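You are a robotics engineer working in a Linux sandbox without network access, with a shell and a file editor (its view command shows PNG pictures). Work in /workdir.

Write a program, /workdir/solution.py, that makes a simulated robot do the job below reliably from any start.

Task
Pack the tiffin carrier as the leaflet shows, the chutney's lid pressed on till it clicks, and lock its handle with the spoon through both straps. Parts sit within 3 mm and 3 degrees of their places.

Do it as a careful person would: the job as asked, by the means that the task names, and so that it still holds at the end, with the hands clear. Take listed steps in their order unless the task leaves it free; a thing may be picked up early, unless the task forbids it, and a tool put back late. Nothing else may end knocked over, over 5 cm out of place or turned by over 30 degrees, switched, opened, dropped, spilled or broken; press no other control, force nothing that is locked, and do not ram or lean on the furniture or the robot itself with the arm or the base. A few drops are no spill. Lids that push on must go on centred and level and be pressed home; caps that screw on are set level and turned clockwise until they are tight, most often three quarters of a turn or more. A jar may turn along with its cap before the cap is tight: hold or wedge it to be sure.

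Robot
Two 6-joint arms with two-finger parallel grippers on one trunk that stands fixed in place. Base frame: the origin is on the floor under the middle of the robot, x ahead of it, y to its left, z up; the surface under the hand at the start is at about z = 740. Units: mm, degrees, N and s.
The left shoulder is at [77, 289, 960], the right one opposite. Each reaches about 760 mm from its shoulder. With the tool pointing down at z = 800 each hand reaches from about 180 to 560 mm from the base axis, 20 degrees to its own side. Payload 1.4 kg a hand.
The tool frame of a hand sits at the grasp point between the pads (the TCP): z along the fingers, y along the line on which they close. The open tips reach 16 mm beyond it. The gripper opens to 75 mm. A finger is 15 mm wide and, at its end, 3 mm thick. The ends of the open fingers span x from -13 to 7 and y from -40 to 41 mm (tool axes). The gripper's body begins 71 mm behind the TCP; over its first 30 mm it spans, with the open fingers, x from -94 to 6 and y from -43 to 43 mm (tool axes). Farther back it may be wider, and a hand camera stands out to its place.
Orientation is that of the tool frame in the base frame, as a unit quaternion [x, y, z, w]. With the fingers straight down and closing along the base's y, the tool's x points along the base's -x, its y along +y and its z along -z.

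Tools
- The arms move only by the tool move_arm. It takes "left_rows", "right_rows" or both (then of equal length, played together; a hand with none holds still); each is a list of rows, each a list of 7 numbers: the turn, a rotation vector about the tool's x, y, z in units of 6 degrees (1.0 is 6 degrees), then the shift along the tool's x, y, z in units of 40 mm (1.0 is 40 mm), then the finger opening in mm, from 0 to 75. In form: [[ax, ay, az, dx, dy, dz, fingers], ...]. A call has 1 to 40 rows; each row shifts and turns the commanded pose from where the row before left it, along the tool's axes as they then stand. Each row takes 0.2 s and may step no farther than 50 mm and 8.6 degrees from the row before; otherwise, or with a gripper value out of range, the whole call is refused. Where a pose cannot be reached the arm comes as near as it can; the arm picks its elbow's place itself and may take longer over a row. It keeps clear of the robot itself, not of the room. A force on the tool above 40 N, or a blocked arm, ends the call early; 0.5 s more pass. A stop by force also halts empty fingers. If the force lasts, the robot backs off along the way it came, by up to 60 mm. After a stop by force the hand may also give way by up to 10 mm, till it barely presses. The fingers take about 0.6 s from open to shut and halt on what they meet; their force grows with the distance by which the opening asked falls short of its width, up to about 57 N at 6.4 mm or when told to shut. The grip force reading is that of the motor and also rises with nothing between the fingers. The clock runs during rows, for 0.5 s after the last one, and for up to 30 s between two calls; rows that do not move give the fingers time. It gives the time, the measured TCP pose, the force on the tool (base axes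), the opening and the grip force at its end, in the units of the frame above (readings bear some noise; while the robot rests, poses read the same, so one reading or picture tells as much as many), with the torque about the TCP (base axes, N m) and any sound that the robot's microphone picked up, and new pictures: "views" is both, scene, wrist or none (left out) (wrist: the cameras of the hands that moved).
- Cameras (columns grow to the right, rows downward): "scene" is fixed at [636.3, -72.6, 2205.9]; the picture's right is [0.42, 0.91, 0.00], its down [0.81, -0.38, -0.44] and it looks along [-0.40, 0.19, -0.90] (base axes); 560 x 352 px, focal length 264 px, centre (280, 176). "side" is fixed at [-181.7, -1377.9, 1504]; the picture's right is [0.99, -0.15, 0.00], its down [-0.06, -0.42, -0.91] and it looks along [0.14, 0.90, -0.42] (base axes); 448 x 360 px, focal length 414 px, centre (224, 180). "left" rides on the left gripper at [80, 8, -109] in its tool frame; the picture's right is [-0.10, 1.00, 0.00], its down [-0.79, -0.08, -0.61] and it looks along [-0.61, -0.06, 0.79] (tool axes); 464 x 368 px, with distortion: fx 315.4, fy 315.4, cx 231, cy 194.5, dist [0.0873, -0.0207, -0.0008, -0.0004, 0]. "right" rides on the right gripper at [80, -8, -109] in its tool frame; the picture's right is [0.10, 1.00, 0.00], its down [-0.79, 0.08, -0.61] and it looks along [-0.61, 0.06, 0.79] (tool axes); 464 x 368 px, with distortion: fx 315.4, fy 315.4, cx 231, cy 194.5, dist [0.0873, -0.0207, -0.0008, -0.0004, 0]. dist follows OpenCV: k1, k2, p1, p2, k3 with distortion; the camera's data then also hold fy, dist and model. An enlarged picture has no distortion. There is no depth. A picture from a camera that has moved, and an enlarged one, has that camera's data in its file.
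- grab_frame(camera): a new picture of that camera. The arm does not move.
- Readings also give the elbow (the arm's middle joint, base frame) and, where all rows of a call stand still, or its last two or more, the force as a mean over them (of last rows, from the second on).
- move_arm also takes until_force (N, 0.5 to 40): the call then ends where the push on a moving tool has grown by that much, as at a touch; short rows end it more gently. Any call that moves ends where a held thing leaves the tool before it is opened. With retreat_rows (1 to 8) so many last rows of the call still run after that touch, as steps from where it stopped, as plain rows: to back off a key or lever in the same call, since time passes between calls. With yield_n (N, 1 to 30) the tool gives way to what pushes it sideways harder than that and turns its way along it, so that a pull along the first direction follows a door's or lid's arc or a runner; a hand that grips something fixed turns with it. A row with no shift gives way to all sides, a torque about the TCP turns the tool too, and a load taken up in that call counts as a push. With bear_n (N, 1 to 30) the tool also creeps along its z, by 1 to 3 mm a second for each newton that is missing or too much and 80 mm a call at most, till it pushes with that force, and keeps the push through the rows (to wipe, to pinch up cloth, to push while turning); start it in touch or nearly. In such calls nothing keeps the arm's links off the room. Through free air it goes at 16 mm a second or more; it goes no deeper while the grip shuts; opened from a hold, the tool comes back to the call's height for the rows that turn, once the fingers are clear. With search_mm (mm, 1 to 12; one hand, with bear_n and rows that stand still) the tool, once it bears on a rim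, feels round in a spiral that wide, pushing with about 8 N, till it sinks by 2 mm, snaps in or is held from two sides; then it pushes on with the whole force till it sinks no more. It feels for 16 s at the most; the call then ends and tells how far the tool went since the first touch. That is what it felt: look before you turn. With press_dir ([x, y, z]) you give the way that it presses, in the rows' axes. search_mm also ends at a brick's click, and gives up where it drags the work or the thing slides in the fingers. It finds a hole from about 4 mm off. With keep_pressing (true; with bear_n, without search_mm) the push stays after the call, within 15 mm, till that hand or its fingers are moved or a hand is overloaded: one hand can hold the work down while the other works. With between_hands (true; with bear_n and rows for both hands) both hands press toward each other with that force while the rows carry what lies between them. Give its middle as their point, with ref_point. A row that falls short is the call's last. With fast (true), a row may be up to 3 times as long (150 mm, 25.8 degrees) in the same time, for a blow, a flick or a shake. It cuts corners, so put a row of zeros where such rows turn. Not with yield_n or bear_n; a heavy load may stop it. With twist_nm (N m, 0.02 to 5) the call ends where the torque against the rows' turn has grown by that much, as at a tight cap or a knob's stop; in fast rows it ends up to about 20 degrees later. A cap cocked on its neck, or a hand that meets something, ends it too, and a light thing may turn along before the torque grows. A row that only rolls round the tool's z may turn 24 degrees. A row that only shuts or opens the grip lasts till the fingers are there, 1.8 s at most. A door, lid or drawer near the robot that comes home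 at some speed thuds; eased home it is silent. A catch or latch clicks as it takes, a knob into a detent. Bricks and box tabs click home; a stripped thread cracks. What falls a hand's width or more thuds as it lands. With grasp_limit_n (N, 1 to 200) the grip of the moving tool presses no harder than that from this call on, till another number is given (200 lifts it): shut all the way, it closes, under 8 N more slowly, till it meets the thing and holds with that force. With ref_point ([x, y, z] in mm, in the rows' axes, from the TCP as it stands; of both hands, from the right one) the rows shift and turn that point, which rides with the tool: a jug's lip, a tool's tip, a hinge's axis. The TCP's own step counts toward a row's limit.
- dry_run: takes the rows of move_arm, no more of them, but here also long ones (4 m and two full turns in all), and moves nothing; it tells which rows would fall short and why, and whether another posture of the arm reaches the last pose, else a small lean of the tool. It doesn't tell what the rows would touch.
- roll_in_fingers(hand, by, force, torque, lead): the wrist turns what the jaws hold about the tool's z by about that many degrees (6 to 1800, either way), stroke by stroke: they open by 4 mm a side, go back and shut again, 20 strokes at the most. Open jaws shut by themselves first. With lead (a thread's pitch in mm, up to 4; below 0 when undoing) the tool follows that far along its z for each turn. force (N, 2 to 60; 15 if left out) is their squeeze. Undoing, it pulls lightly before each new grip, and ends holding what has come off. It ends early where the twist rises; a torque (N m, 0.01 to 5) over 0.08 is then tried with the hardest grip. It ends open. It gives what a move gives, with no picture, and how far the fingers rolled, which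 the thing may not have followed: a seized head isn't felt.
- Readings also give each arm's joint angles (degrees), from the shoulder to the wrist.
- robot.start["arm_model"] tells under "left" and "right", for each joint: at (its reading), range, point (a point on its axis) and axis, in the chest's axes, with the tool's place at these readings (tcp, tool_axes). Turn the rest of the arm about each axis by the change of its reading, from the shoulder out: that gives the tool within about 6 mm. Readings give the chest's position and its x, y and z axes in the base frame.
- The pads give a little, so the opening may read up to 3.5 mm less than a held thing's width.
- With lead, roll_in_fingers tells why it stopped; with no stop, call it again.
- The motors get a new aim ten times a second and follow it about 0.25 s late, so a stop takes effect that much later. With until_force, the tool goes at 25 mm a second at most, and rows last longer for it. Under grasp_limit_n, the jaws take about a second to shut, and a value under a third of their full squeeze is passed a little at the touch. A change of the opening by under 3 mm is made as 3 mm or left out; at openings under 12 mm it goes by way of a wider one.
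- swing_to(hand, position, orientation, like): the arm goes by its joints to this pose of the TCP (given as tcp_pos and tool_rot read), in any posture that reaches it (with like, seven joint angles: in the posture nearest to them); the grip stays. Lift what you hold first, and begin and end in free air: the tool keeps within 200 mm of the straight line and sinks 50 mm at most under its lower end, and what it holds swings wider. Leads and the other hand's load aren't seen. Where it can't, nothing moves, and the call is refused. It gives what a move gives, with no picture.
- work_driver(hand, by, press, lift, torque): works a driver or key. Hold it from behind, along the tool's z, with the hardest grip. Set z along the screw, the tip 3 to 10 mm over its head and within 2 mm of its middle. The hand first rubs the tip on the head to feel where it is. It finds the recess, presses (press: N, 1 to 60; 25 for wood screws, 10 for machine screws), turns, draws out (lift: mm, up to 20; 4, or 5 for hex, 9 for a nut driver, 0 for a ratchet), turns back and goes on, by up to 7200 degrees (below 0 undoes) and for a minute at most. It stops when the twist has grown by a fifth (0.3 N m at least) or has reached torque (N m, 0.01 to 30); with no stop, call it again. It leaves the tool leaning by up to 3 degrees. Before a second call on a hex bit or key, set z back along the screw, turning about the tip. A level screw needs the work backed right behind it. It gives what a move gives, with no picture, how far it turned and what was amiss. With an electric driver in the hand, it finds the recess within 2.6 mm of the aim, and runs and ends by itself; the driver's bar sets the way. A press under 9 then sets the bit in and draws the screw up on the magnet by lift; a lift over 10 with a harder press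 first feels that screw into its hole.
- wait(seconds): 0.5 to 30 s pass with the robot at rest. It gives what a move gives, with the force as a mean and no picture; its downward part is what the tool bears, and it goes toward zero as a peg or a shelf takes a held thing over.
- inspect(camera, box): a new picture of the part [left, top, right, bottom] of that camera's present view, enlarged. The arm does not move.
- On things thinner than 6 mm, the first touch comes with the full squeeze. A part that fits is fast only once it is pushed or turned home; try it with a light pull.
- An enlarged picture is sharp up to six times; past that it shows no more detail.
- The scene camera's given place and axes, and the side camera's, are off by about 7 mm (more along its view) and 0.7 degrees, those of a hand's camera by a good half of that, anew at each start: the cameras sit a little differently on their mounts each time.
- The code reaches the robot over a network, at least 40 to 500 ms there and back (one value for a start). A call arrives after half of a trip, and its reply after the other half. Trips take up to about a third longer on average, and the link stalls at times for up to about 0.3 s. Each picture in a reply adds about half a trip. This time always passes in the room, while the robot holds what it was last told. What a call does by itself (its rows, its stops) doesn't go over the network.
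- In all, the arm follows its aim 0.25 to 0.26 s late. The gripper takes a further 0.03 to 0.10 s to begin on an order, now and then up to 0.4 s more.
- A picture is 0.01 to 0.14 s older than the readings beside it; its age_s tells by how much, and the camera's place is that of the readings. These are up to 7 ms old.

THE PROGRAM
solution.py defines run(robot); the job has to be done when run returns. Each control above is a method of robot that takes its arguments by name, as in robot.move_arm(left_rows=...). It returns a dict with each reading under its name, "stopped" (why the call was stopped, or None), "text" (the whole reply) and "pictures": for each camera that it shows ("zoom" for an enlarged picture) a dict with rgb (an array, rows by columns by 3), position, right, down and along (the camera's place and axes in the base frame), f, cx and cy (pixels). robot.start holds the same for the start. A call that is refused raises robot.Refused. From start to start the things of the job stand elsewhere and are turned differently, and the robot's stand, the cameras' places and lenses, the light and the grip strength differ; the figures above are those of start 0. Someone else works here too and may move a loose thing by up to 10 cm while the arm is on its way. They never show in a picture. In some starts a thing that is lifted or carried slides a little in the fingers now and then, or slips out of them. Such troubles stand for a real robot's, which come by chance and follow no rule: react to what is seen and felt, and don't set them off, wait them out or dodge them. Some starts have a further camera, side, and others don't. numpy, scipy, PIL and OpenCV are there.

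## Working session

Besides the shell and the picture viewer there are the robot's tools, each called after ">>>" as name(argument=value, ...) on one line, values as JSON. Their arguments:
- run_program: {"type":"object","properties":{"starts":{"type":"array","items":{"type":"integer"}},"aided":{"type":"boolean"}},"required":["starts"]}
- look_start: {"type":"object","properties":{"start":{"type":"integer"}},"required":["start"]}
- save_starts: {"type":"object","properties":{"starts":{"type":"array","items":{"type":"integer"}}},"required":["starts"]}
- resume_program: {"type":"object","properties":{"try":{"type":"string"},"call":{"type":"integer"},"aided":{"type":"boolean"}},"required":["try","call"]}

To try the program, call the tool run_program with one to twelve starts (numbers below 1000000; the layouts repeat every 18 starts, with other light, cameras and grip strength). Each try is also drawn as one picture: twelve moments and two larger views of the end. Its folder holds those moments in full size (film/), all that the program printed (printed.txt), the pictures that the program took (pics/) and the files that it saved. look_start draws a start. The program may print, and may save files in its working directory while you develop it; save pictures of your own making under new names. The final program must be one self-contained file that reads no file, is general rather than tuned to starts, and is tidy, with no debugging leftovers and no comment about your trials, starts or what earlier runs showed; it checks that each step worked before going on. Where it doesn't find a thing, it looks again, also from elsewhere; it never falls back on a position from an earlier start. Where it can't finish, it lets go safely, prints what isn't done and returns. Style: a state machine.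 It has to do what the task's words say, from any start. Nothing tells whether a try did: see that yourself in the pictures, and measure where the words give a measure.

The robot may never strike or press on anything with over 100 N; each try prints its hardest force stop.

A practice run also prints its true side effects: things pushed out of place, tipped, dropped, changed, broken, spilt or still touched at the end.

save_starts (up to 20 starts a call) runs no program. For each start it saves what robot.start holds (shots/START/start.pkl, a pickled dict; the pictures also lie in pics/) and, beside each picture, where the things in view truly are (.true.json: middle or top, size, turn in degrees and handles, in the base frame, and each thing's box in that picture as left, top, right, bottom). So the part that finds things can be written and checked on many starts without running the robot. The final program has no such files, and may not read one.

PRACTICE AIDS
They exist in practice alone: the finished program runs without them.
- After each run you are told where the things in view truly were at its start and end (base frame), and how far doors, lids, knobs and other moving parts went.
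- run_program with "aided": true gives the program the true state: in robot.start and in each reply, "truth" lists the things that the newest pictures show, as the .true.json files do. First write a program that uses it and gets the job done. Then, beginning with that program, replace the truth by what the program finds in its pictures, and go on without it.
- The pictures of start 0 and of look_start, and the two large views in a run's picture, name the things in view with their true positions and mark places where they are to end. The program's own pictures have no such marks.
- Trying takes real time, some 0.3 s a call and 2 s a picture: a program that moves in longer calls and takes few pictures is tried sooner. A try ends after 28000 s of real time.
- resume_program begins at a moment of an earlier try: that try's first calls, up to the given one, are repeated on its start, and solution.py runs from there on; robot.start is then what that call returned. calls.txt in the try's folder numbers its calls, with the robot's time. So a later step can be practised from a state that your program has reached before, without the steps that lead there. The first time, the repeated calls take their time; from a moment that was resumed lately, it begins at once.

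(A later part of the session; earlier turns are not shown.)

```bash
cd /workdir && cat src/e_fit.py src/d_view.py src/bb_parts.py
```

```text
def past_hand(view, margin):
    """Mask of the pixels that the camera's own hand does not cover."""
    mask = np.ones(view.rgb.shape[:2], np.uint8)
    solids = [finger[i:i + 2] for finger in finger_corners(view.width) for i in range(len(FINGER) - 1)]
    for corners in solids + [grid([-94, 9], [-64, 64], [-63, -90])]:
        pixels = view.project(transform(view.hand, corners.reshape(-1, 3)))
        cv2.fillConvexPoly(mask, cv2.convexHull(np.int32(pixels)), 0)
    return cv2.erode(mask, np.ones((2 * margin + 1,) * 2, np.uint8)) > 0


# ----------------------------------------------------------------------------------------------
# Fitting outlines to pictures
# ----------------------------------------------------------------------------------------------

class EdgeProfiles:
    """Edge strength across each visible point of a thing's outline, in some views.

    The unknowns are the thing's shift and turn in some axes and its size, in units of their spread."""

    def __init__(self, shape, at, views, spread, axes, others, reach):
        rows, self.outline = [], []
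        for view in views:
            eye = view.pose[:3, 3]
            points, tangents = shape.outline(transform(inverse(at), eye))
            points, tangents = transform(at, points), tangents @ at[:3, :3].T
            pixels = view.project(points)
            seen = view.shows(pixels, 4)
            seen[seen] = in_sight([Thing(shape, at), *others, *view.screening], points[seen], eye)
            self.outline.append(len(points))
            points, tangents, pixels = points[seen], tangents[seen], pixels[seen]
            ways = unit(view.project(points + 0.1 * tangents) - pixels)
            normals = ways[:, ::-1] * [1, -1]
            by_shift = np.stack([np.sum((view.project(points + 0.1 * e) - pixels) * normals, 1) * 10
                                 for e in np.eye(3)], 1)
            by_turn = np.radians(np.cross(points - axes[:3, 3], by_shift))
            motion = np.c_[by_shift @ axes[:3, :3], by_turn @ axes[:3, :3]] * spread
            growth = np.sum((points - transform(at, shape.middle)) * by_shift, 1) * (0.005 if shape.soft else 0.001)
            rows.append((view, pixels, ways, normals, np.c_[motion, growth]))
        self.motion = np.vstack([row[-1] for row in rows])
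        self.half = int(np.clip(reach * length(self.motion).max(initial=0), 0, 110)) + 8
        across, beside = np.arange(-self.half - 1, self.half + 2), np.arange(-3, 4, 1.5)
        strengths = []
        for view, pixels, ways, normals, _ in rows:
            spots = pixels[:, None] + normals[:, None] * across[:, None]
            colours = np.mean([sample(view.smooth, spots + s * ways[:, None]) for s in beside], axis=0)
            usable = view.shows(spots)
            strengths.append(length(colours[:, 2:] - colours[:, :-2]) * usable[:, 1:-1] / view.grain)
        slope = np.vstack(strengths)
        before, after = np.roll(slope, 1, 1), np.roll(slope, -1, 1)
        self.peaks = np.where((slope > before) & (slope >= after), slope**2 / (slope**2 + 25), 0)
        self.peaks *= (slope > 2.2) * (0.6 + 0.4 * slope / (slope + 15))
        bend = np.minimum(before + after - 2 * slope, -1e-6)
        self.offsets = across[1:-1] + np.clip((before - after) / (2 * bend), -0.5, 0.5)

    def search(self, rng):
        """The unknowns that bring most points near edges, by narrowing down random guesses."""
        guesses, blur = rng.uniform(-2, 2, (2500, 7)), np.inf
        starts = np.arange(len(self.peaks)) * self.peaks.shape[1] + self.half
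        for _ in range(9):
            moves = guesses @ self.motion.T
            blur = np.clip(0.16 * np.median(moves.std(0)), 0.8, blur)
            field = ndimage.gaussian_filter1d(ndimage.maximum_filter1d(self.peaks, 2 * int(blur) + 1), blur)
            scores = field.ravel()[starts + np.clip(np.rint(moves), -self.half, self.half).astype(int)].mean(1)
            best = guesses[np.argsort(-scores * (1 - 0.004 * np.sum(guesses**2, 1)))[:40]]
            parents, first, second = best[rng.integers(0, 40, (3, 700))]
            guesses = np.r_[best, parents + 0.45 * (first - second)]
        return best[0]

    def nearest(self, values, tolerance):
        """For each point its miss of the best edge close by, and that edge's worth."""
        misses = self.offsets - (self.motion @ values)[:, None]
        worth = self.peaks * np.exp(-0.5 * (misses / tolerance) ** 2)
        index = np.arange(len(worth)), worth.argmax(1)
        return misses[index], worth[index]

    def refine(self, values, prior, tolerances):
        for tolerance in tolerances:
            misses, worth = self.nearest(values, tolerance)
            weighted = self.motion.T * worth * min(1, 60 / len(worth))
            self.normal = weighted @ self.motion + np.eye(7)
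            values = values + np.linalg.solve(self.normal, weighted @ misses + prior - values)
        return values


class Fit:
    """A shape's pose in some views, sought within twice the spread (mm and degrees) of a guess.

    support is the share of its visible outline that lies on edges, and doubt is the pose's spread."""

    def __init__(self, shape, guess, views, spread, others=(), axes=None):
        spread = np.maximum(spread, 1e-3)
        axes = pose(at=transform(guess, shape.middle)) if axes is None else axes
        self.pose, self.support, self.doubt, self.seen = guess, 0.0, spread, 0.0
        total, rng = np.zeros(7), np.random.default_rng(0)
        for reach in (3, 0, 0):
            edges = EdgeProfiles(shape, self.pose, views, spread, axes, others, reach)
            self.seen = len(edges.peaks) / np.mean(edges.outline)
            if len(edges.peaks) < 12:
                self.support = 0.0
                return
            values = edges.refine(edges.search(rng) if reach else np.zeros(7), -total, (2, 2, 1.5, 1.5, 1.2, 1.2))
            total[:6] += values[:6]
            twist = values[:6] * spread
            self.pose = axes @ nudged(np.eye(4), twist) @ inverse(axes) @ self.pose
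            axes = axes @ shift(*twist[:3])
            self.support = np.mean(edges.nearest(values, 1.2)[1] > 0.12)
            self.doubt = spread * np.sqrt(np.diag(np.linalg.inv(edges.normal)))[:6]


# ----------------------------------------------------------------------------------------------
# Pictures
# ----------------------------------------------------------------------------------------------

def camera_pose(picture):
    axes = np.array([picture["right"], picture["down"], picture["along"]]).T
    return pose(Rotation.from_matrix(axes).as_matrix(), picture["position"])


class View:
    """A picture from a hand camera with the state of the arm that took it."""

    def __init__(self, arm, picture):
        self.arm, self.rgb = arm, np.ascontiguousarray(picture["rgb"], np.uint8)
        self.focal = picture["f"]
        self.centre = np.array([picture["cx"], picture["cy"]]) - 0.5
        self.lens = np.array(picture.get("dist", np.zeros(5)), float)
        self.q = arm.chain.backward(camera_pose(picture) @ inverse(arm.read_mount))
        self.play, self.width, self.screening = arm.play.copy(), arm.width, [STAND]
        self.place()

    def place(self, slack=0.0):
        self.hand = self.arm.pose_at(self.q, self.play + slack)
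        self.pose = self.hand @ self.arm.mount

    @cached_property
    def free(self):
        return past_hand(self, int(2 + self.focal / 130)).astype(np.float32)

    @cached_property
    def smooth(self):
        return cv2.GaussianBlur(self.rgb.astype(np.float32), (0, 0), 0.7)

    @cached_property
    def grain(self):
        """The edge strength that noise alone gives."""
        strips = cv2.blur(self.smooth, (1, 7))
        return max(0.8, np.percentile(length(strips[:, 2:] - strips[:, :-2]), 35))

    def tints(self, pixels):
        """Logarithms of red over green, blue over green, and green, all relative to the table's."""
        red, green, blue = np.moveaxis(np.log((sample(self.smooth, pixels) + 1) / self.arm.table_colour), -1, 0)
        return np.stack([red - green, blue - green, green], -1)

    def project(self, points):
        """Pixels of points; far outside the picture for those behind or beside the camera."""
        local = transform(inverse(self.pose), points)
        flat = np.clip(local[..., :2] / np.maximum(local[..., 2:], 1e-3), -1.25, 1.25)
        x, y = flat[..., 0], flat[..., 1]
        k1, k2, p1, p2, _ = self.lens
        r2 = x * x + y * y
        grow = 1 + k1 * r2 + k2 * r2 * r2 + 2 * p1 * y + 2 * p2 * x
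        return self.focal * np.stack([x * grow + p2 * r2, y * grow + p1 * r2], -1) + self.centre

    def flatten(self, pixels):
        """Undistorted picture coordinates, as seen at unit depth."""
        flat = (np.reshape(pixels, (-1, 1, 2)) - self.centre) / self.focal
        return cv2.undistortPoints(flat, np.eye(3), self.lens)[:, 0]

    def rays(self, pixels):
        flat = self.flatten(pixels)
        return unit(np.c_[flat, np.ones(len(flat))]) @ self.pose[:3, :3].T

    def on_level(self, pixels, z):
        rays, eye = self.rays(pixels), self.pose[:3, 3]
        return eye + rays * ((z - eye[2]) / np.minimum(rays[:, 2:], -1e-3))

    def shows(self, pixels, border=2):
        size = np.array(self.rgb.shape[1::-1])
        return np.all((pixels >= border) & (pixels <= size - 1 - border), axis=-1) & (sample(self.free, pixels) > 0.99)


def sample(image, pixels):
    """Bilinear samples of an image at an array of pixels."""
    flat = pixels.reshape(-1, 2).astype(np.float32)
    padded = np.resize(flat, (len(flat) // 1024 + 1, 1024, 2))
    values = cv2.remap(image, padded, None, cv2.INTER_LINEAR, borderMode=cv2.BORDER_REPLICATE)
    return values.reshape((-1,) + image.shape[2:])[:len(flat)].reshape(pixels.shape[:-1] + image.shape[2:])


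def nearest_point(eyes, rays):
    """The point nearest to some rays, and how well they fix it."""
    across = np.eye(3) - rays[:, :, None] * rays[:, None, :]
    total = across.sum(0) + 1e-9 * np.eye(3)
    return np.linalg.solve(total, np.einsum("nij,nj->i", across, eyes)), np.linalg.eigvalsh(total)[0]


def rectangle(x0, x1, half_width, z):
    return [(x0, -half_width, z), (x1, -half_width, z), (x1, half_width, z), (x0, half_width, z), (x0, -half_width, z)]


def strap_face(x):
    side = [(x, 11, 8), (x, 11, 140), (x, 11, 161.3), (x, 6, 168)]
    hole = [(x, -6.2, 150), (x, -6.2, 158), (x, 6.2, 158), (x, 6.2, 150), (x, -6.2, 150)]
    return [side + [(x, -y, z) for x, y, z in side[::-1]], hole]


FRAME = Shape("frame", rings=[(0, 65, 0, 3), (58, 61, 2, 7)],
              boxes=both_ends([[(62.2, -11, 0), (64.8, 11, 150)], [(62.2, -11, 150), (64.8, -6.2, 161.3)],
                               [(62.2, 6.2, 150), (64.8, 11, 161.3)], [(62.2, -8, 158), (64.8, 8, 165)],
                               [(62.2, -6, 165), (64.8, 6, 168)]]),
              circles=[(65, 3)], lines=both_ends(strap_face(62.2) + strap_face(64.8)))
FRAME_FOOT = Shape("frame's foot", rings=FRAME.rings, circles=[(65, 3), (61, 7), (58, 7)])
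STRAP_EDGES = Shape("straps", rings=FRAME.rings, lines=both_ends(strap_face(63.5)), spacing=6)
TIN = Shape("tin", rings=[(0, 56.2, 0, 5), (57.2, 60, 5.6, 46.8)], circles=[(59.4, 47), (57.8, 47), (60, 5.6)])
LID = Shape("lid", rings=[(0, 56.2, 0, 5), (57.2, 60, 5.6, 16.8)], circles=[(59.4, 17), (57.8, 17), (60, 5.6)])
CUP = Shape("chutney cup", rings=[(0, 19, 0, 2.2), (0, 22, 2.2, 25), (20.8, 22, 25, 27.6)],
            circles=[(22, 27.6), (20.8, 27.6), (22, 2.2)])
CAP = Shape("chutney lid", rings=[(0, 23.3, 0, 11.4), (23, 24, 0, 10.6), (24, 24.8, 0, 2)],
            circles=[(24, 10.8), (24.8, 0.2)])
PADDU = Shape("paddu", balls=[[(0, 0, 13), (19.75, 19.75, 14.5)]], soft=True)
IDLI = Shape("idli", balls=[[(0, 0, 10), (22.9, 22.9, 11.2)]], soft=True)
LADDU = Shape("laddu", balls=[[(0, 0, 15), (16.7, 16.7, 16.7)]], soft=True)
HANDLE = Shape("handle",
               boxes=[[(-60.2, -17, 0), (60.2, 17, 3)]] + both_ends([
                   [(66.8, -17, 0), (74.5, 17, 3)], [(60.2, 12.4, 0), (66.8, 17, 3)], [(60.2, -17, 0), (66.8, -12.4, 3)]]),
               rods=[[(-38, 0, 38), (38, 0, 38), 9]] + both_ends(
                   [[end, (39.7, 0.9 * y, 22), 2] for y in (-11.5, 11.5) for end in ((40, y, 3), (37, 0, 36))]),
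               lines=[rectangle(-74.5, 74.5, 17, 3)] + both_ends([rectangle(60.2, 66.8, 12.4, 3)]))
# The spoon's origin is the point of its shaft that ends up over the middle of the carrier.
SHAFT = [(81, 4), (-43, 4), (-83, 4), (-90, 1.5)]
SPOON = Shape("spoon", boxes=[[(-83, -4, 0), (81, 4, 3)], [(-90, -1.5, 0), (-83, 1.5, 3)],
                              [(84, -8, -1), (117, 8, 2.9)], [(91, -12, -4), (110, 12, 2.9)]],
              lines=[[(x, y, z) for x, y in SHAFT] + [(x, -y, z) for x, y in SHAFT[::-1]] for z in (0.3, 3)]
              + [around(24)[1:] * [-20.3, 14, 0] + [100.3, 0, 3]])
REST = Shape("spoon rest", boxes=[[(-49, -18, 0), (49, 18, 4)]] + both_ends([[(49, -20, 0), (59, 20, 15)]]),
             lines=both_ends([rectangle(49, 59, 20, 15)]) + [[(-49, y, 4), (49, y, 4)] for y in (-18, 18)])

STAND_X, STAND_Z = 152, 872
STAND = Thing(Shape("robot's stand", boxes=[[(-90, -450, 812), (STAND_X, 450, STAND_Z)]],
                    rods=[[(-70, 0, STAND_Z), (-70, 0, 1500), 45]]), np.eye(4))
WRIST = (-44, 0, -171)
PALM = Shape("palm and camera", boxes=[[(-94, -43, -63), (8, 43, -101)], [(-44, -18, -112), (80, 18, -135)]],
             rods=[[(-44, 0, -100), (-44, 0, -200), 33], [(87, -28, -119), (87, 28, -119), 23]])
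# Sections of a finger: z, x of its back and front, y of its pad and outside from the pad's end.
FINGER = np.array([[16, -6, 6.3, 0, 2], [0, -20, 6.5, 0, 5], [-9, -28, 6.8, 0, 6.5], [-20, -38, 7.2, 0.6, 11],
                   [-30, -47, 7.6, 1.2, 15.5], [-40, -59, 8, 1.8, 20], [-48, -76, 8.4, 2.4, 23.5],
                   [-53, -94, 8.6, 2.7, 26], [-70, -94, 9, 3, 26]])


def finger_corners(opening):
    """Corners by finger, section and corner."""
    z, back, front, pad, outside = FINGER.T
    corners = np.stack([np.c_[x, y + opening / 2, z] for x, y in
                        [(back, pad), (front, pad), (front, outside), (back, outside)]], 1)
    return np.array([corners, corners * [1, -1, 1]])


class Hand:
    """The shape of a hand in its tool frame."""
    middle, size = np.array([8.0, 0, -92]), 165

    def __init__(self, opening):
        self.opening = opening

    def distance(self, points):
        x, y, z = np.moveaxis(points, -1, 0)
        back, front, pad, outside = (np.interp(-z, -FINGER[:, 0], column) for column in FINGER.T[1:])
        y = np.abs(y) - self.opening / 2
        fingers = beyond(np.maximum(0.75 * (back - x), x - front), np.maximum(pad - y, 0.95 * (y - outside)),
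                         np.maximum(z - FINGER[0, 0], FINGER[-1, 0] - z))
        return np.minimum(fingers, PALM.distance(points))


def hand_points(opening):
    """A coarse cloud of points on the hand."""
    return np.vstack([grid([-94, -43, 8], [-43, 0, 43], [-63, -101, -150]), grid([-80, -10], [-35, 35], [-200]),
                      grid([70, 104], [-28, 28], [-102, -136]), finger_corners(opening)[:, [0, 2, 4, 7, 8]].reshape(-1, 3)])
```

```bash
cd /workdir && for s in 71 75 76 78 79 81 82 83 85 86 88; do echo -n "$s: "; grep "fingers . (0, 1) " runs/051_start$s/trace.txt | awk '{printf "%s:%s/%s/%s  ",$1,$3,$6,$7}'; echo; done; ls dev/gq*; cat dev/gq3.py 2>/dev/null | head -30
```

```text
71: 168:l/36.0/1.4  215:l/37.1/0.7  263:l/37.1/1.2  309:r/31.8/8.9  
75: 176:r/36.8/1.5  213:r/37.2/0.9  252:r/37.4/2.0  287:l/37.2/1.4  336:r/37.2/1.5  
76: 181:l/37.2/0.6  221:l/35.2/1.7  249:l/36.0/1.0  291:r/37.2/1.7  325:l/37.2/0.8  373:r/36.4/2.1  
78: 177:r/36.2/1.0  218:l/37.1/1.1  253:r/37.1/1.1  304:r/32.6/4.2  360:l/32.9/4.6  
79: 174:l/37.1/1.5  211:l/37.1/0.8  276:l/32.4/4.5  318:r/37.4/1.8  348:l/33.5/3.1  
81: 181:l/33.6/2.1  229:r/36.8/1.5  269:r/37.1/1.0  301:l/36.8/1.0  350:r/36.2/1.6  
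82: 173:l/35.5/1.9  218:l/36.2/1.4  249:l/37.2/1.0  309:l/36.2/1.4  359:r/37.2/1.6  390:l/37.2/1.4  
83: 180:l/37.0/0.9  224:r/33.6/3.2  266:r/35.9/1.3  300:l/37.2/1.0  350:r/37.0/0.4  383:r/37.0/0.7  
85: 206:l/37.1/1.4  244:l/37.4/1.9  291:l/36.0/1.1  343:l/31.6/6.0  
86: 205:r/37.0/1.0  240:r/37.0/0.6  281:r/37.3/1.0  317:l/36.8/1.4  
88: 189:r/36.3/1.8  258:l/36.9/0.2  305:l/34.3/4.6  327:r/37.1/0.9  387:r/36.1/0.4  429:l/36.3/1.4  
dev/gq.py
dev/gq2.py
dev/gq3.py
dev/gq4.py
import glob,re,numpy as np,sys
for d in sorted(glob.glob('/workdir/runs/%s_*'%sys.argv[1])):
    print('==',d[-7:])
    for blk in open(d+'/grip.txt').read().split('# ')[1:]:
        L=blk.strip().split('\n');print(' *',L[0],end=' ')
        if L[0].startswith('step'):
            for l in L[1:]:
                v=np.array(re.findall(r'([\d.]+)/([\d.]+)',l),float)
                print('| %s w%.1f-%.1f F%.1f>%.1f'%(l[:2],v[:,0].min(),v[:,0].max(),v[:3,1].mean(),v[-3:,1].mean()),end=' ')
            print()
        elif len(L)>1:
            v=np.array(re.findall(r'([\d.]+)/([\d.]+)',L[1]),float).reshape(-1,2,2)
            print('w',np.percentile(v[:,1,0],[0,10,50,90,100]).round(1),'F',np.percentile(v[:,1,1],[0,10,50,90,100]).round(1),'stops',L[1].count('!'),'w0 first/last',(v[:,1,0]+v[:,1,1]/.9)[:6].mean().round(1),(v[:,1,0]+v[:,1,1]/.9)[-6:].mean().round(1))
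--
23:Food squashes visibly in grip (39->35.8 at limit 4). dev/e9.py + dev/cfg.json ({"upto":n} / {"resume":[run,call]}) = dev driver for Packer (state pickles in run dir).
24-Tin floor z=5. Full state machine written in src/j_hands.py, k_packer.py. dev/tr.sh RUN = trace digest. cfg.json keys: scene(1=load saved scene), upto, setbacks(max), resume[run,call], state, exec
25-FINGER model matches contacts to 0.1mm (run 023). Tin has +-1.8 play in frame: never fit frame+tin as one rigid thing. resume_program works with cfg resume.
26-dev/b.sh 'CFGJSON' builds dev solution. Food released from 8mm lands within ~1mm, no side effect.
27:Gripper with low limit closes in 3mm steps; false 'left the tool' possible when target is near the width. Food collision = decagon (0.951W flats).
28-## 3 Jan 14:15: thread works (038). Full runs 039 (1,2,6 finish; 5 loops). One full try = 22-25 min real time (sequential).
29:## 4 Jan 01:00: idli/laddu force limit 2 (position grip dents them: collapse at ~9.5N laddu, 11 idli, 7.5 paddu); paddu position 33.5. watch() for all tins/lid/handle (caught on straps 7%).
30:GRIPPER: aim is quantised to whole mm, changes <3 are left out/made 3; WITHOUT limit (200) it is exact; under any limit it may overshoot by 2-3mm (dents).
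```

```bash
cd /workdir && cat dev/x2.py; python3 dev/gq3.py 050 | cut -c1-260 | head -60; cat dev/gq4.py; cat dev/gq.py
```

```text
def run(robot):
    p=Packer(robot);QUIET[0]=1;p.survey();QUIET[0]=0
    f=open('grip.txt','w')
    s=next(i for i,s in enumerate((0,1,2,4,5,9)) if pickle.load(open(f'/workdir/shots/{s}/start.pkl','rb'))['left_tcp_pos']==robot.start['left_tcp_pos'])
    METH=[('step',200),('step',20),('step',2),(26,2),(0,2),(0,1)]
    M=[METH[(4*s+i)%6] for i in range(4)]
    def go(arm,op,lim,n=3,wig=0):
        rows=[[0,0,0,0,0,wig*(-1)**i,op] for i in range(n)]
        o=robot.move_arm(**{arm.side+'_rows':rows},grasp_limit_n=lim);arm.read(o);arm.opening=op
        if o['stopped']: arm.aim=arm.q.copy()
        return '%.1f/%.1f%s'%(arm.width,arm.squeeze,'!'*bool(o['stopped']))
    def close(g,arm):
        kind,lim=M.pop(0);f.write('# %s %s\n'%(kind,lim));arm.fingers(45)
        if kind=='step':
            last=0
            for t in range(36,29,-1):
                out=[];F=[]
                for k in range(12):
                    go(arm,t+9,200,1);go(arm,t+6,lim,1);go(arm,t+3,lim,1);out.append(go(arm,t,lim,3));F.append(arm.squeeze+.8*(arm.width-t))
                f.write('%d: '%t+' '.join(out)+'\n');f.flush()
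                if np.mean(F[-3:])<last-.7: break
                last=np.mean(F[-6:])
        else:
            out=[]
            for k in range(48):
                go(arm,42+k%3,200,1);a=go(arm,kind,lim,5);go(arm,kind,lim,16,.002);out.append(a+'>'+go(arm,kind,lim,16,.002))
            f.write(' '.join(out)+'\n');f.flush()
        arm.doubt[:6,:6]+=np.diag(AIM_DOUBT**2);raise Setback('done')
    SoftGrip.close=close
    for t in [t for t in p.room.things if t.shape is PADDU]:
        g=GRIPS[t.shape];tools=turned(t.shape,t.pose,20)@g.grasps[:,None]
        arm,way=p.planner.way_for_either(tools,g.costs[:,None],g.approach,LIFT,t)
        if not way: continue
        with suppress(Setback): seize(p.room,Move(arm,t,g,g.approach,inverse(t.pose)@way[-1],way,way,0))
        arm.fingers(g.approach)
        with suppress(Setback): leave(arm);p.room.park()
== _start0
 * step 200 | 36 w34.6-36.5 F1.3>1.7 | 35 w32.8-35.3 F2.9>2.6 | 34 w32.6-34.2 F0.7>1.6 | 33 w31.9-33.3 F2.6>1.7 | 32 w30.8-32.2 F3.5>1.8 | 31 w27.9-31.1 F3.1>2.4 | 30 w29.0-30.2 F3.4>2.6 
 * step 20 | 36 w34.4-36.2 F3.0>2.2 | 35 w33.7-35.5 F2.2>2.6 | 34 w32.2-34.6 F3.5>1.7 
 * step 2 | 36 w30.1-36.4 F2.4>1.2 | 35 w33.8-35.5 F1.1>1.3 | 34 w33.3-34.4 F1.1>0.8 | 33 w31.5-33.7 F2.1>1.9 | 32 w30.4-33.1 F2.9>3.6 | 31 w29.5-32.2 F2.8>2.0 
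 * 26 2 w [31.1 31.6 33.2 35.  36.5] F [1.  1.4 3.1 6.  6.7] stops 0 w0 first/last 37.9 37.4
== _start1
 * 0 2 w [33.8 34.9 35.6 37.2 37.8] F [0.8 1.4 2.8 3.9 5.7] stops 0 w0 first/last 39.0 39.1
 * 0 1 w [33.5 34.6 37.5 38.1 38.8] F [0.3 0.7 1.4 4.1 5.9] stops 0 w0 first/last 39.4 38.7
 * step 200 | 36 w35.6-36.3 F2.6>2.3 | 35 w32.9-35.3 F4.5>4.3 | 34 w32.5-34.4 F1.0>1.1 
== _start2
 * step 2 | 36 w35.0-36.5 F1.5>0.9 | 35 w33.1-35.3 F0.8>1.2 | 34 w27.4-34.2 F6.0>2.4 | 33 w30.4-33.4 F0.9>2.2 | 32 w31.5-32.7 F1.1>1.0 | 31 w28.5-40.7 F1.8>2.2 | 30 w29.3-30.4 F1.6>0.8 
 * 26 2 w [30.8 31.9 33.8 35.3 36.1] F [1.2 1.5 2.7 4.5 5.7] stops 0 w0 first/last 37.9 36.7
 * 0 2 w [31.2 33.1 35.  36.6 36.9] F [1.  1.2 2.8 4.1 6.5] stops 0 w0 first/last 38.5 37.2
 * 0 1 w [33.4 34.6 36.5 37.2 37.6] F [0.3 0.7 1.5 2.9 4.3] stops 0 w0 first/last 38.3 37.9
== _start4
 * step 200 | 36 w33.9-36.4 F0.2>0.4 | 35 w33.2-36.0 F1.6>2.3 | 34 w31.5-34.3 F2.5>1.8 | 33 w32.5-33.2 F2.7>2.2 | 32 w30.8-32.5 F2.6>0.9 
 * step 20 | 36 w35.7-36.0 F2.2>2.1 | 35 w34.6-35.3 F2.0>2.4 | 34 w31.1-34.3 F2.6>1.1 
 * step 2 | 36 w34.6-36.8 F2.3>0.7 | 35 w32.2-35.3 F1.0>1.3 | 34 w32.5-34.3 F1.8>0.8 | 33 w30.1-33.2 F1.3>1.7 | 32 w30.4-32.9 F2.2>0.5 | 31 w28.3-31.5 F1.6>2.1 | 30 w28.3-30.1 F1.4>1.0 
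== _start5
 * 0 2 w [30.4 32.5 33.8 35.2 35.5] F [1.5 1.8 3.2 4.8 6.9] stops 0 w0 first/last 37.7 37.1
 * 0 1 w [28.6 31.9 34.9 36.9 37.4] F [0.4 0.7 1.3 2.6 5.7] stops 0 w0 first/last 38.1 34.3
 * step 200 | 36 w35.2-37.0 F2.7>0.1 | 35 w33.3-35.2 F1.4>2.2 | 34 w31.3-34.2 F2.6>2.9 | 33 w31.2-34.2 F1.0>1.2 
 * step 20 | 36 w35.4-36.1 F1.5>2.1 | 35 w34.4-35.2 F2.1>1.7 | 34 w33.4-34.4 F2.6>1.6 | 33 w31.2-33.1 F1.1>2.2 
== _start9
 * step 2 | 36 w34.0-36.3 F3.0>0.5 | 35 w32.2-35.4 F1.3>1.1 | 34 w31.3-34.5 F2.0>1.3 | 33 w32.0-33.6 F1.1>1.2 | 32 w30.1-32.2 F0.9>1.7 | 31 w25.3-31.5 F8.4>1.3 | 30 w28.8-30.4 F1.3>1.5 
 * 26 2 w [29.  29.8 32.  33.9 35.4] F [0.9 1.6 3.6 6.  6.6] stops 0 w0 first/last 37.6 34.8
 * 0 2 w [27.4 28.5 30.7 33.7 35.6] F [0.7 1.5 3.2 5.6 6.1] stops 0 w0 first/last 37.4 32.9
 * 0 1 w [32.9 34.5 36.6 37.3 38. ] F [0.1 0.4 1.1 2.4 4.3] stops 0 w0 first/last 37.7 37.4
import glob,re,numpy as np,sys
np.set_printoptions(linewidth=200)
for d in sorted(glob.glob('/workdir/runs/050_*')):
    for blk in open(d+'/grip.txt').read().split('# ')[1:]:
        L=blk.strip().split('\n')
        if L[0] in('0 1','0 2') and len(L)>1:
            v=np.array(re.findall(r'([\d.]+)/([\d.]+)',L[1]),float).reshape(-1,2,2)
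            print(d[-7:],L[0])
            for k in range(3): print('  ',42+k,v[k::3,0,0],'maxF',v[k::3,:,1].max())
import pickle,sys,glob
for d in sorted(glob.glob('/workdir/runs/%s*'%sys.argv[1])):
    try: C=pickle.load(open(d+'/calls.pkl','rb'))
    except Exception as e: print(d,e);continue
    print(d.split('/')[-1]);i=0;C=[c for c in C if 'left_gripper_width' in c[2]]
    while i<len(C):
        n,k,o=C[i]
        if k.get('grasp_limit_n',200)==20 or k.get('grasp_limit_n',200)<9:
            s='left' if 'left_rows' in k else 'right';op=k[s+'_rows'][0][6];out=[];t0=o['time'];last=None;j=i
            while j<len(C) and not(s+'_rows' in C[j][1] and C[j][1][s+'_rows'][0][6]>op+1):
                o=C[j][2];v=(o[s+'_gripper_width'],o[s+'_finger_force'])
                if last is None or abs(v[0]-last[0])>.5 or abs(v[1]-last[1])>1: out.append('%.0fs:%.1f/%.1f%s'%(o['time']-t0,*v,'!'*bool(o['stopped'])));last=v
                j+=1
            print(i,op,k['grasp_limit_n'],' '.join(out[:9]),'end %.1f/%.1f'%v);i=j
        else: i+=1
```

```bash
cd /workdir && python3 dev/gq.py 051 | grep -E "start| 0.0 1 " | cut -c1-150; python3 dev/gq4.py | grep -A3 "0 1"
```

```text
051_start71
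106 0.0 1 0s:36.0/1.4 end 36.0/1.1
145 0.0 1 0s:37.1/0.7 end 37.1/1.4
185 0.0 1 0s:37.1/1.2 end 37.1/0.7
222 0.0 1 0s:31.8/8.9 2s:30.8/6.8 7s:31.1/5.4 end 31.1/5.8
051_start75
114 0.0 1 0s:36.8/1.5 end 36.8/0.7
143 0.0 1 0s:37.2/0.9 15s:37.2/2.0 27s:37.2/0.4 30s:37.2/1.6 end 37.2/1.2
174 0.0 1 0s:37.4/2.0 end 37.4/1.3
205 0.0 1 0s:37.2/1.4 end 37.2/1.3
245 0.0 1 0s:37.2/1.5 47s:37.2/0.4 end 37.2/1.2
051_start76
119 0.0 1 0s:37.2/0.6 end 37.2/0.7
151 0.0 1 0s:35.2/1.7 2s:35.2/0.6 10s:35.2/1.9 end 35.2/1.9
175 0.0 1 0s:36.0/1.0 end 36.0/0.2
209 0.0 1 0s:37.2/1.7 20s:37.2/0.5 24s:37.2/1.8 end 37.2/1.6
239 0.0 1 0s:37.2/0.8 end 37.2/1.3
278 0.0 1 0s:36.4/2.1 end 36.4/1.6
051_start78
115 0.0 1 0s:36.2/1.0 end 36.2/1.1
148 0.0 1 0s:37.1/1.1 end 37.1/1.5
175 0.0 1 0s:37.1/1.1 end 37.1/0.7
217 0.0 1 0s:32.6/4.2 54s:32.6/5.3 56s:32.6/4.1 end 32.6/4.6
267 0.0 1 0s:32.9/4.6 end 32.9/4.4
051_start79
112 0.0 1 0s:37.1/1.5 19s:37.1/0.4 end 37.1/1.4
141 0.0 1 0s:37.1/0.8 end 37.1/0.4
193 0.0 1 0s:32.4/4.5 19s:32.4/5.8 24s:32.4/4.7 end 32.4/5.2
227 0.0 1 0s:37.4/1.8 end 37.4/1.2
253 0.0 1 0s:33.5/3.1 end 33.5/2.8
051_start81
119 0.0 1 0s:33.6/2.1 end 33.6/2.9
158 0.0 1 0s:36.8/1.5 end 36.8/0.9
190 0.0 1 0s:37.1/1.0 end 37.1/1.3
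218 0.0 1 0s:36.8/1.0 end 36.8/0.7
258 0.0 1 0s:36.2/1.6 end 36.2/1.6
051_start82
111 0.0 1 0s:35.5/1.9 end 35.5/2.3
148 0.0 1 0s:36.2/1.4 end 36.2/1.3
175 0.0 1 0s:37.2/1.0 end 37.2/1.6
222 0.0 1 0s:36.2/1.4 end 36.2/1.3
263 0.0 1 0s:37.2/1.6 end 37.2/2.1
290 0.0 1 0s:37.2/1.4 end 37.2/1.4
051_start83
118 0.0 1 0s:37.0/0.9 end 37.0/1.3
154 0.0 1 0s:33.6/3.2 end 33.6/3.1
187 0.0 1 0s:35.9/1.3 end 35.9/1.4
217 0.0 1 0s:37.2/1.0 end 37.2/0.7
258 0.0 1 0s:37.0/0.4 2s:32.1/1.4 4s:12.8/0.1! 6s:0.0/37.3 end 0.0/37.9
286 0.0 1 0s:37.0/0.7 end 37.0/1.0
051_start84
051_start85
139 0.0 1 0s:37.1/1.4 end 37.4/1.9
169 0.0 1 0s:37.4/1.9 end 37.4/1.6
208 0.0 1 0s:36.0/1.1 end 36.0/1.1
251 0.0 1 0s:31.6/6.0 2s:32.3/5.5 end 32.3/5.7
051_start86
139 0.0 1 0s:37.0/1.0 end 37.0/1.0
166 0.0 1 0s:37.0/0.6 end 37.0/0.7
198 0.0 1 0s:37.3/1.0 end 37.3/0.5
226 0.0 1 0s:36.8/1.4 end 36.8/0.8
051_start88
127 0.0 1 0s:36.3/1.8 end 36.3/1.8
187 0.0 1 0s:36.9/0.2 24s:36.9/1.3 47s:36.9/0.1 end 36.9/1.1
225 0.0 1 0s:34.3/4.6 end 34.3/4.4
243 0.0 1 0s:37.1/0.9 end 37.1/0.5
294 0.0 1 0s:36.1/0.4 end 36.1/1.3
327 0.0 1 0s:36.3/1.4 3s:31.8/4.8 end 31.8/4.2
_start1 0 1
   42 [35.  38.8 34.7 31.9 38.1 37.8 35.6 34.4 38.1 36.9 32.5 34.4 35.3 35.3 37.8 36.6] maxF 5.9
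   43 [37.2 37.2 37.2 37.8 37.5 37.2 34.4 37.5 37.2 35.6 37.5 37.5 36.6 37.5 37.2 36.9] maxF 4.3
   44 [37.5 38.1 38.4 37.2 38.8 38.1 37.8 37.8 37.5 37.8 37.8 37.8 37.8 37.8 38.4 38.1] maxF 2.0
--
_start2 0 1
   42 [36.5 35.3 36.5 35.3 33.8 36.5 33.4 36.1 36.1 36.1 35.7 36.1 36.5 36.9 36.9 36.9] maxF 4.4
   43 [36.9 36.9 37.6 37.6 35.3 37.2 36.9 37.2 37.2 37.2 36.9 37.2 36.9 36.9 36.9 36.1] maxF 2.4
   44 [36.9 36.9 37.6 35.  35.  35.  33.4 35.  35.  37.2 34.6 37.2 34.6 34.6 34.6 34.6] maxF 4.1
--
_start5 0 1
   42 [36.1 36.1 36.3 36.1 36.1 36.4 36.4 34.4 35.9 35.7 32.9 33.4 32.2 33.  33.6 33.4] maxF 2.6
   43 [37.4 36.4 37.4 37.4 37.2 36.8 36.8 36.4 36.1 36.8 34.  31.6 31.6 34.  33.8 31.6] maxF 2.6
   44 [34.9 34.9 34.9 34.8 37.4 34.4 36.8 35.9 36.4 30.  34.2 31.9 33.8 32.4 32.1 31.9] maxF 5.7
--
_start9 0 1
   42 [36.1 36.6 36.1 36.6 36.1 35.9 36.8 36.6 35.4 36.3 36.1 35.6 36.6 36.1 35.6 36.6] maxF 1.8
   43 [37.3 36.8 37.5 36.8 32.9 36.8 36.8 36.8 36.8 37.5 37.3 36.8 35.6 37.3 35.9 36.8] maxF 4.4
   44 [37.3 37.  34.5 36.8 34.5 34.5 34.5 34.3 34.3 37.7 35.4 35.2 38.  37.5 35.2 36.8] maxF 2.6
```

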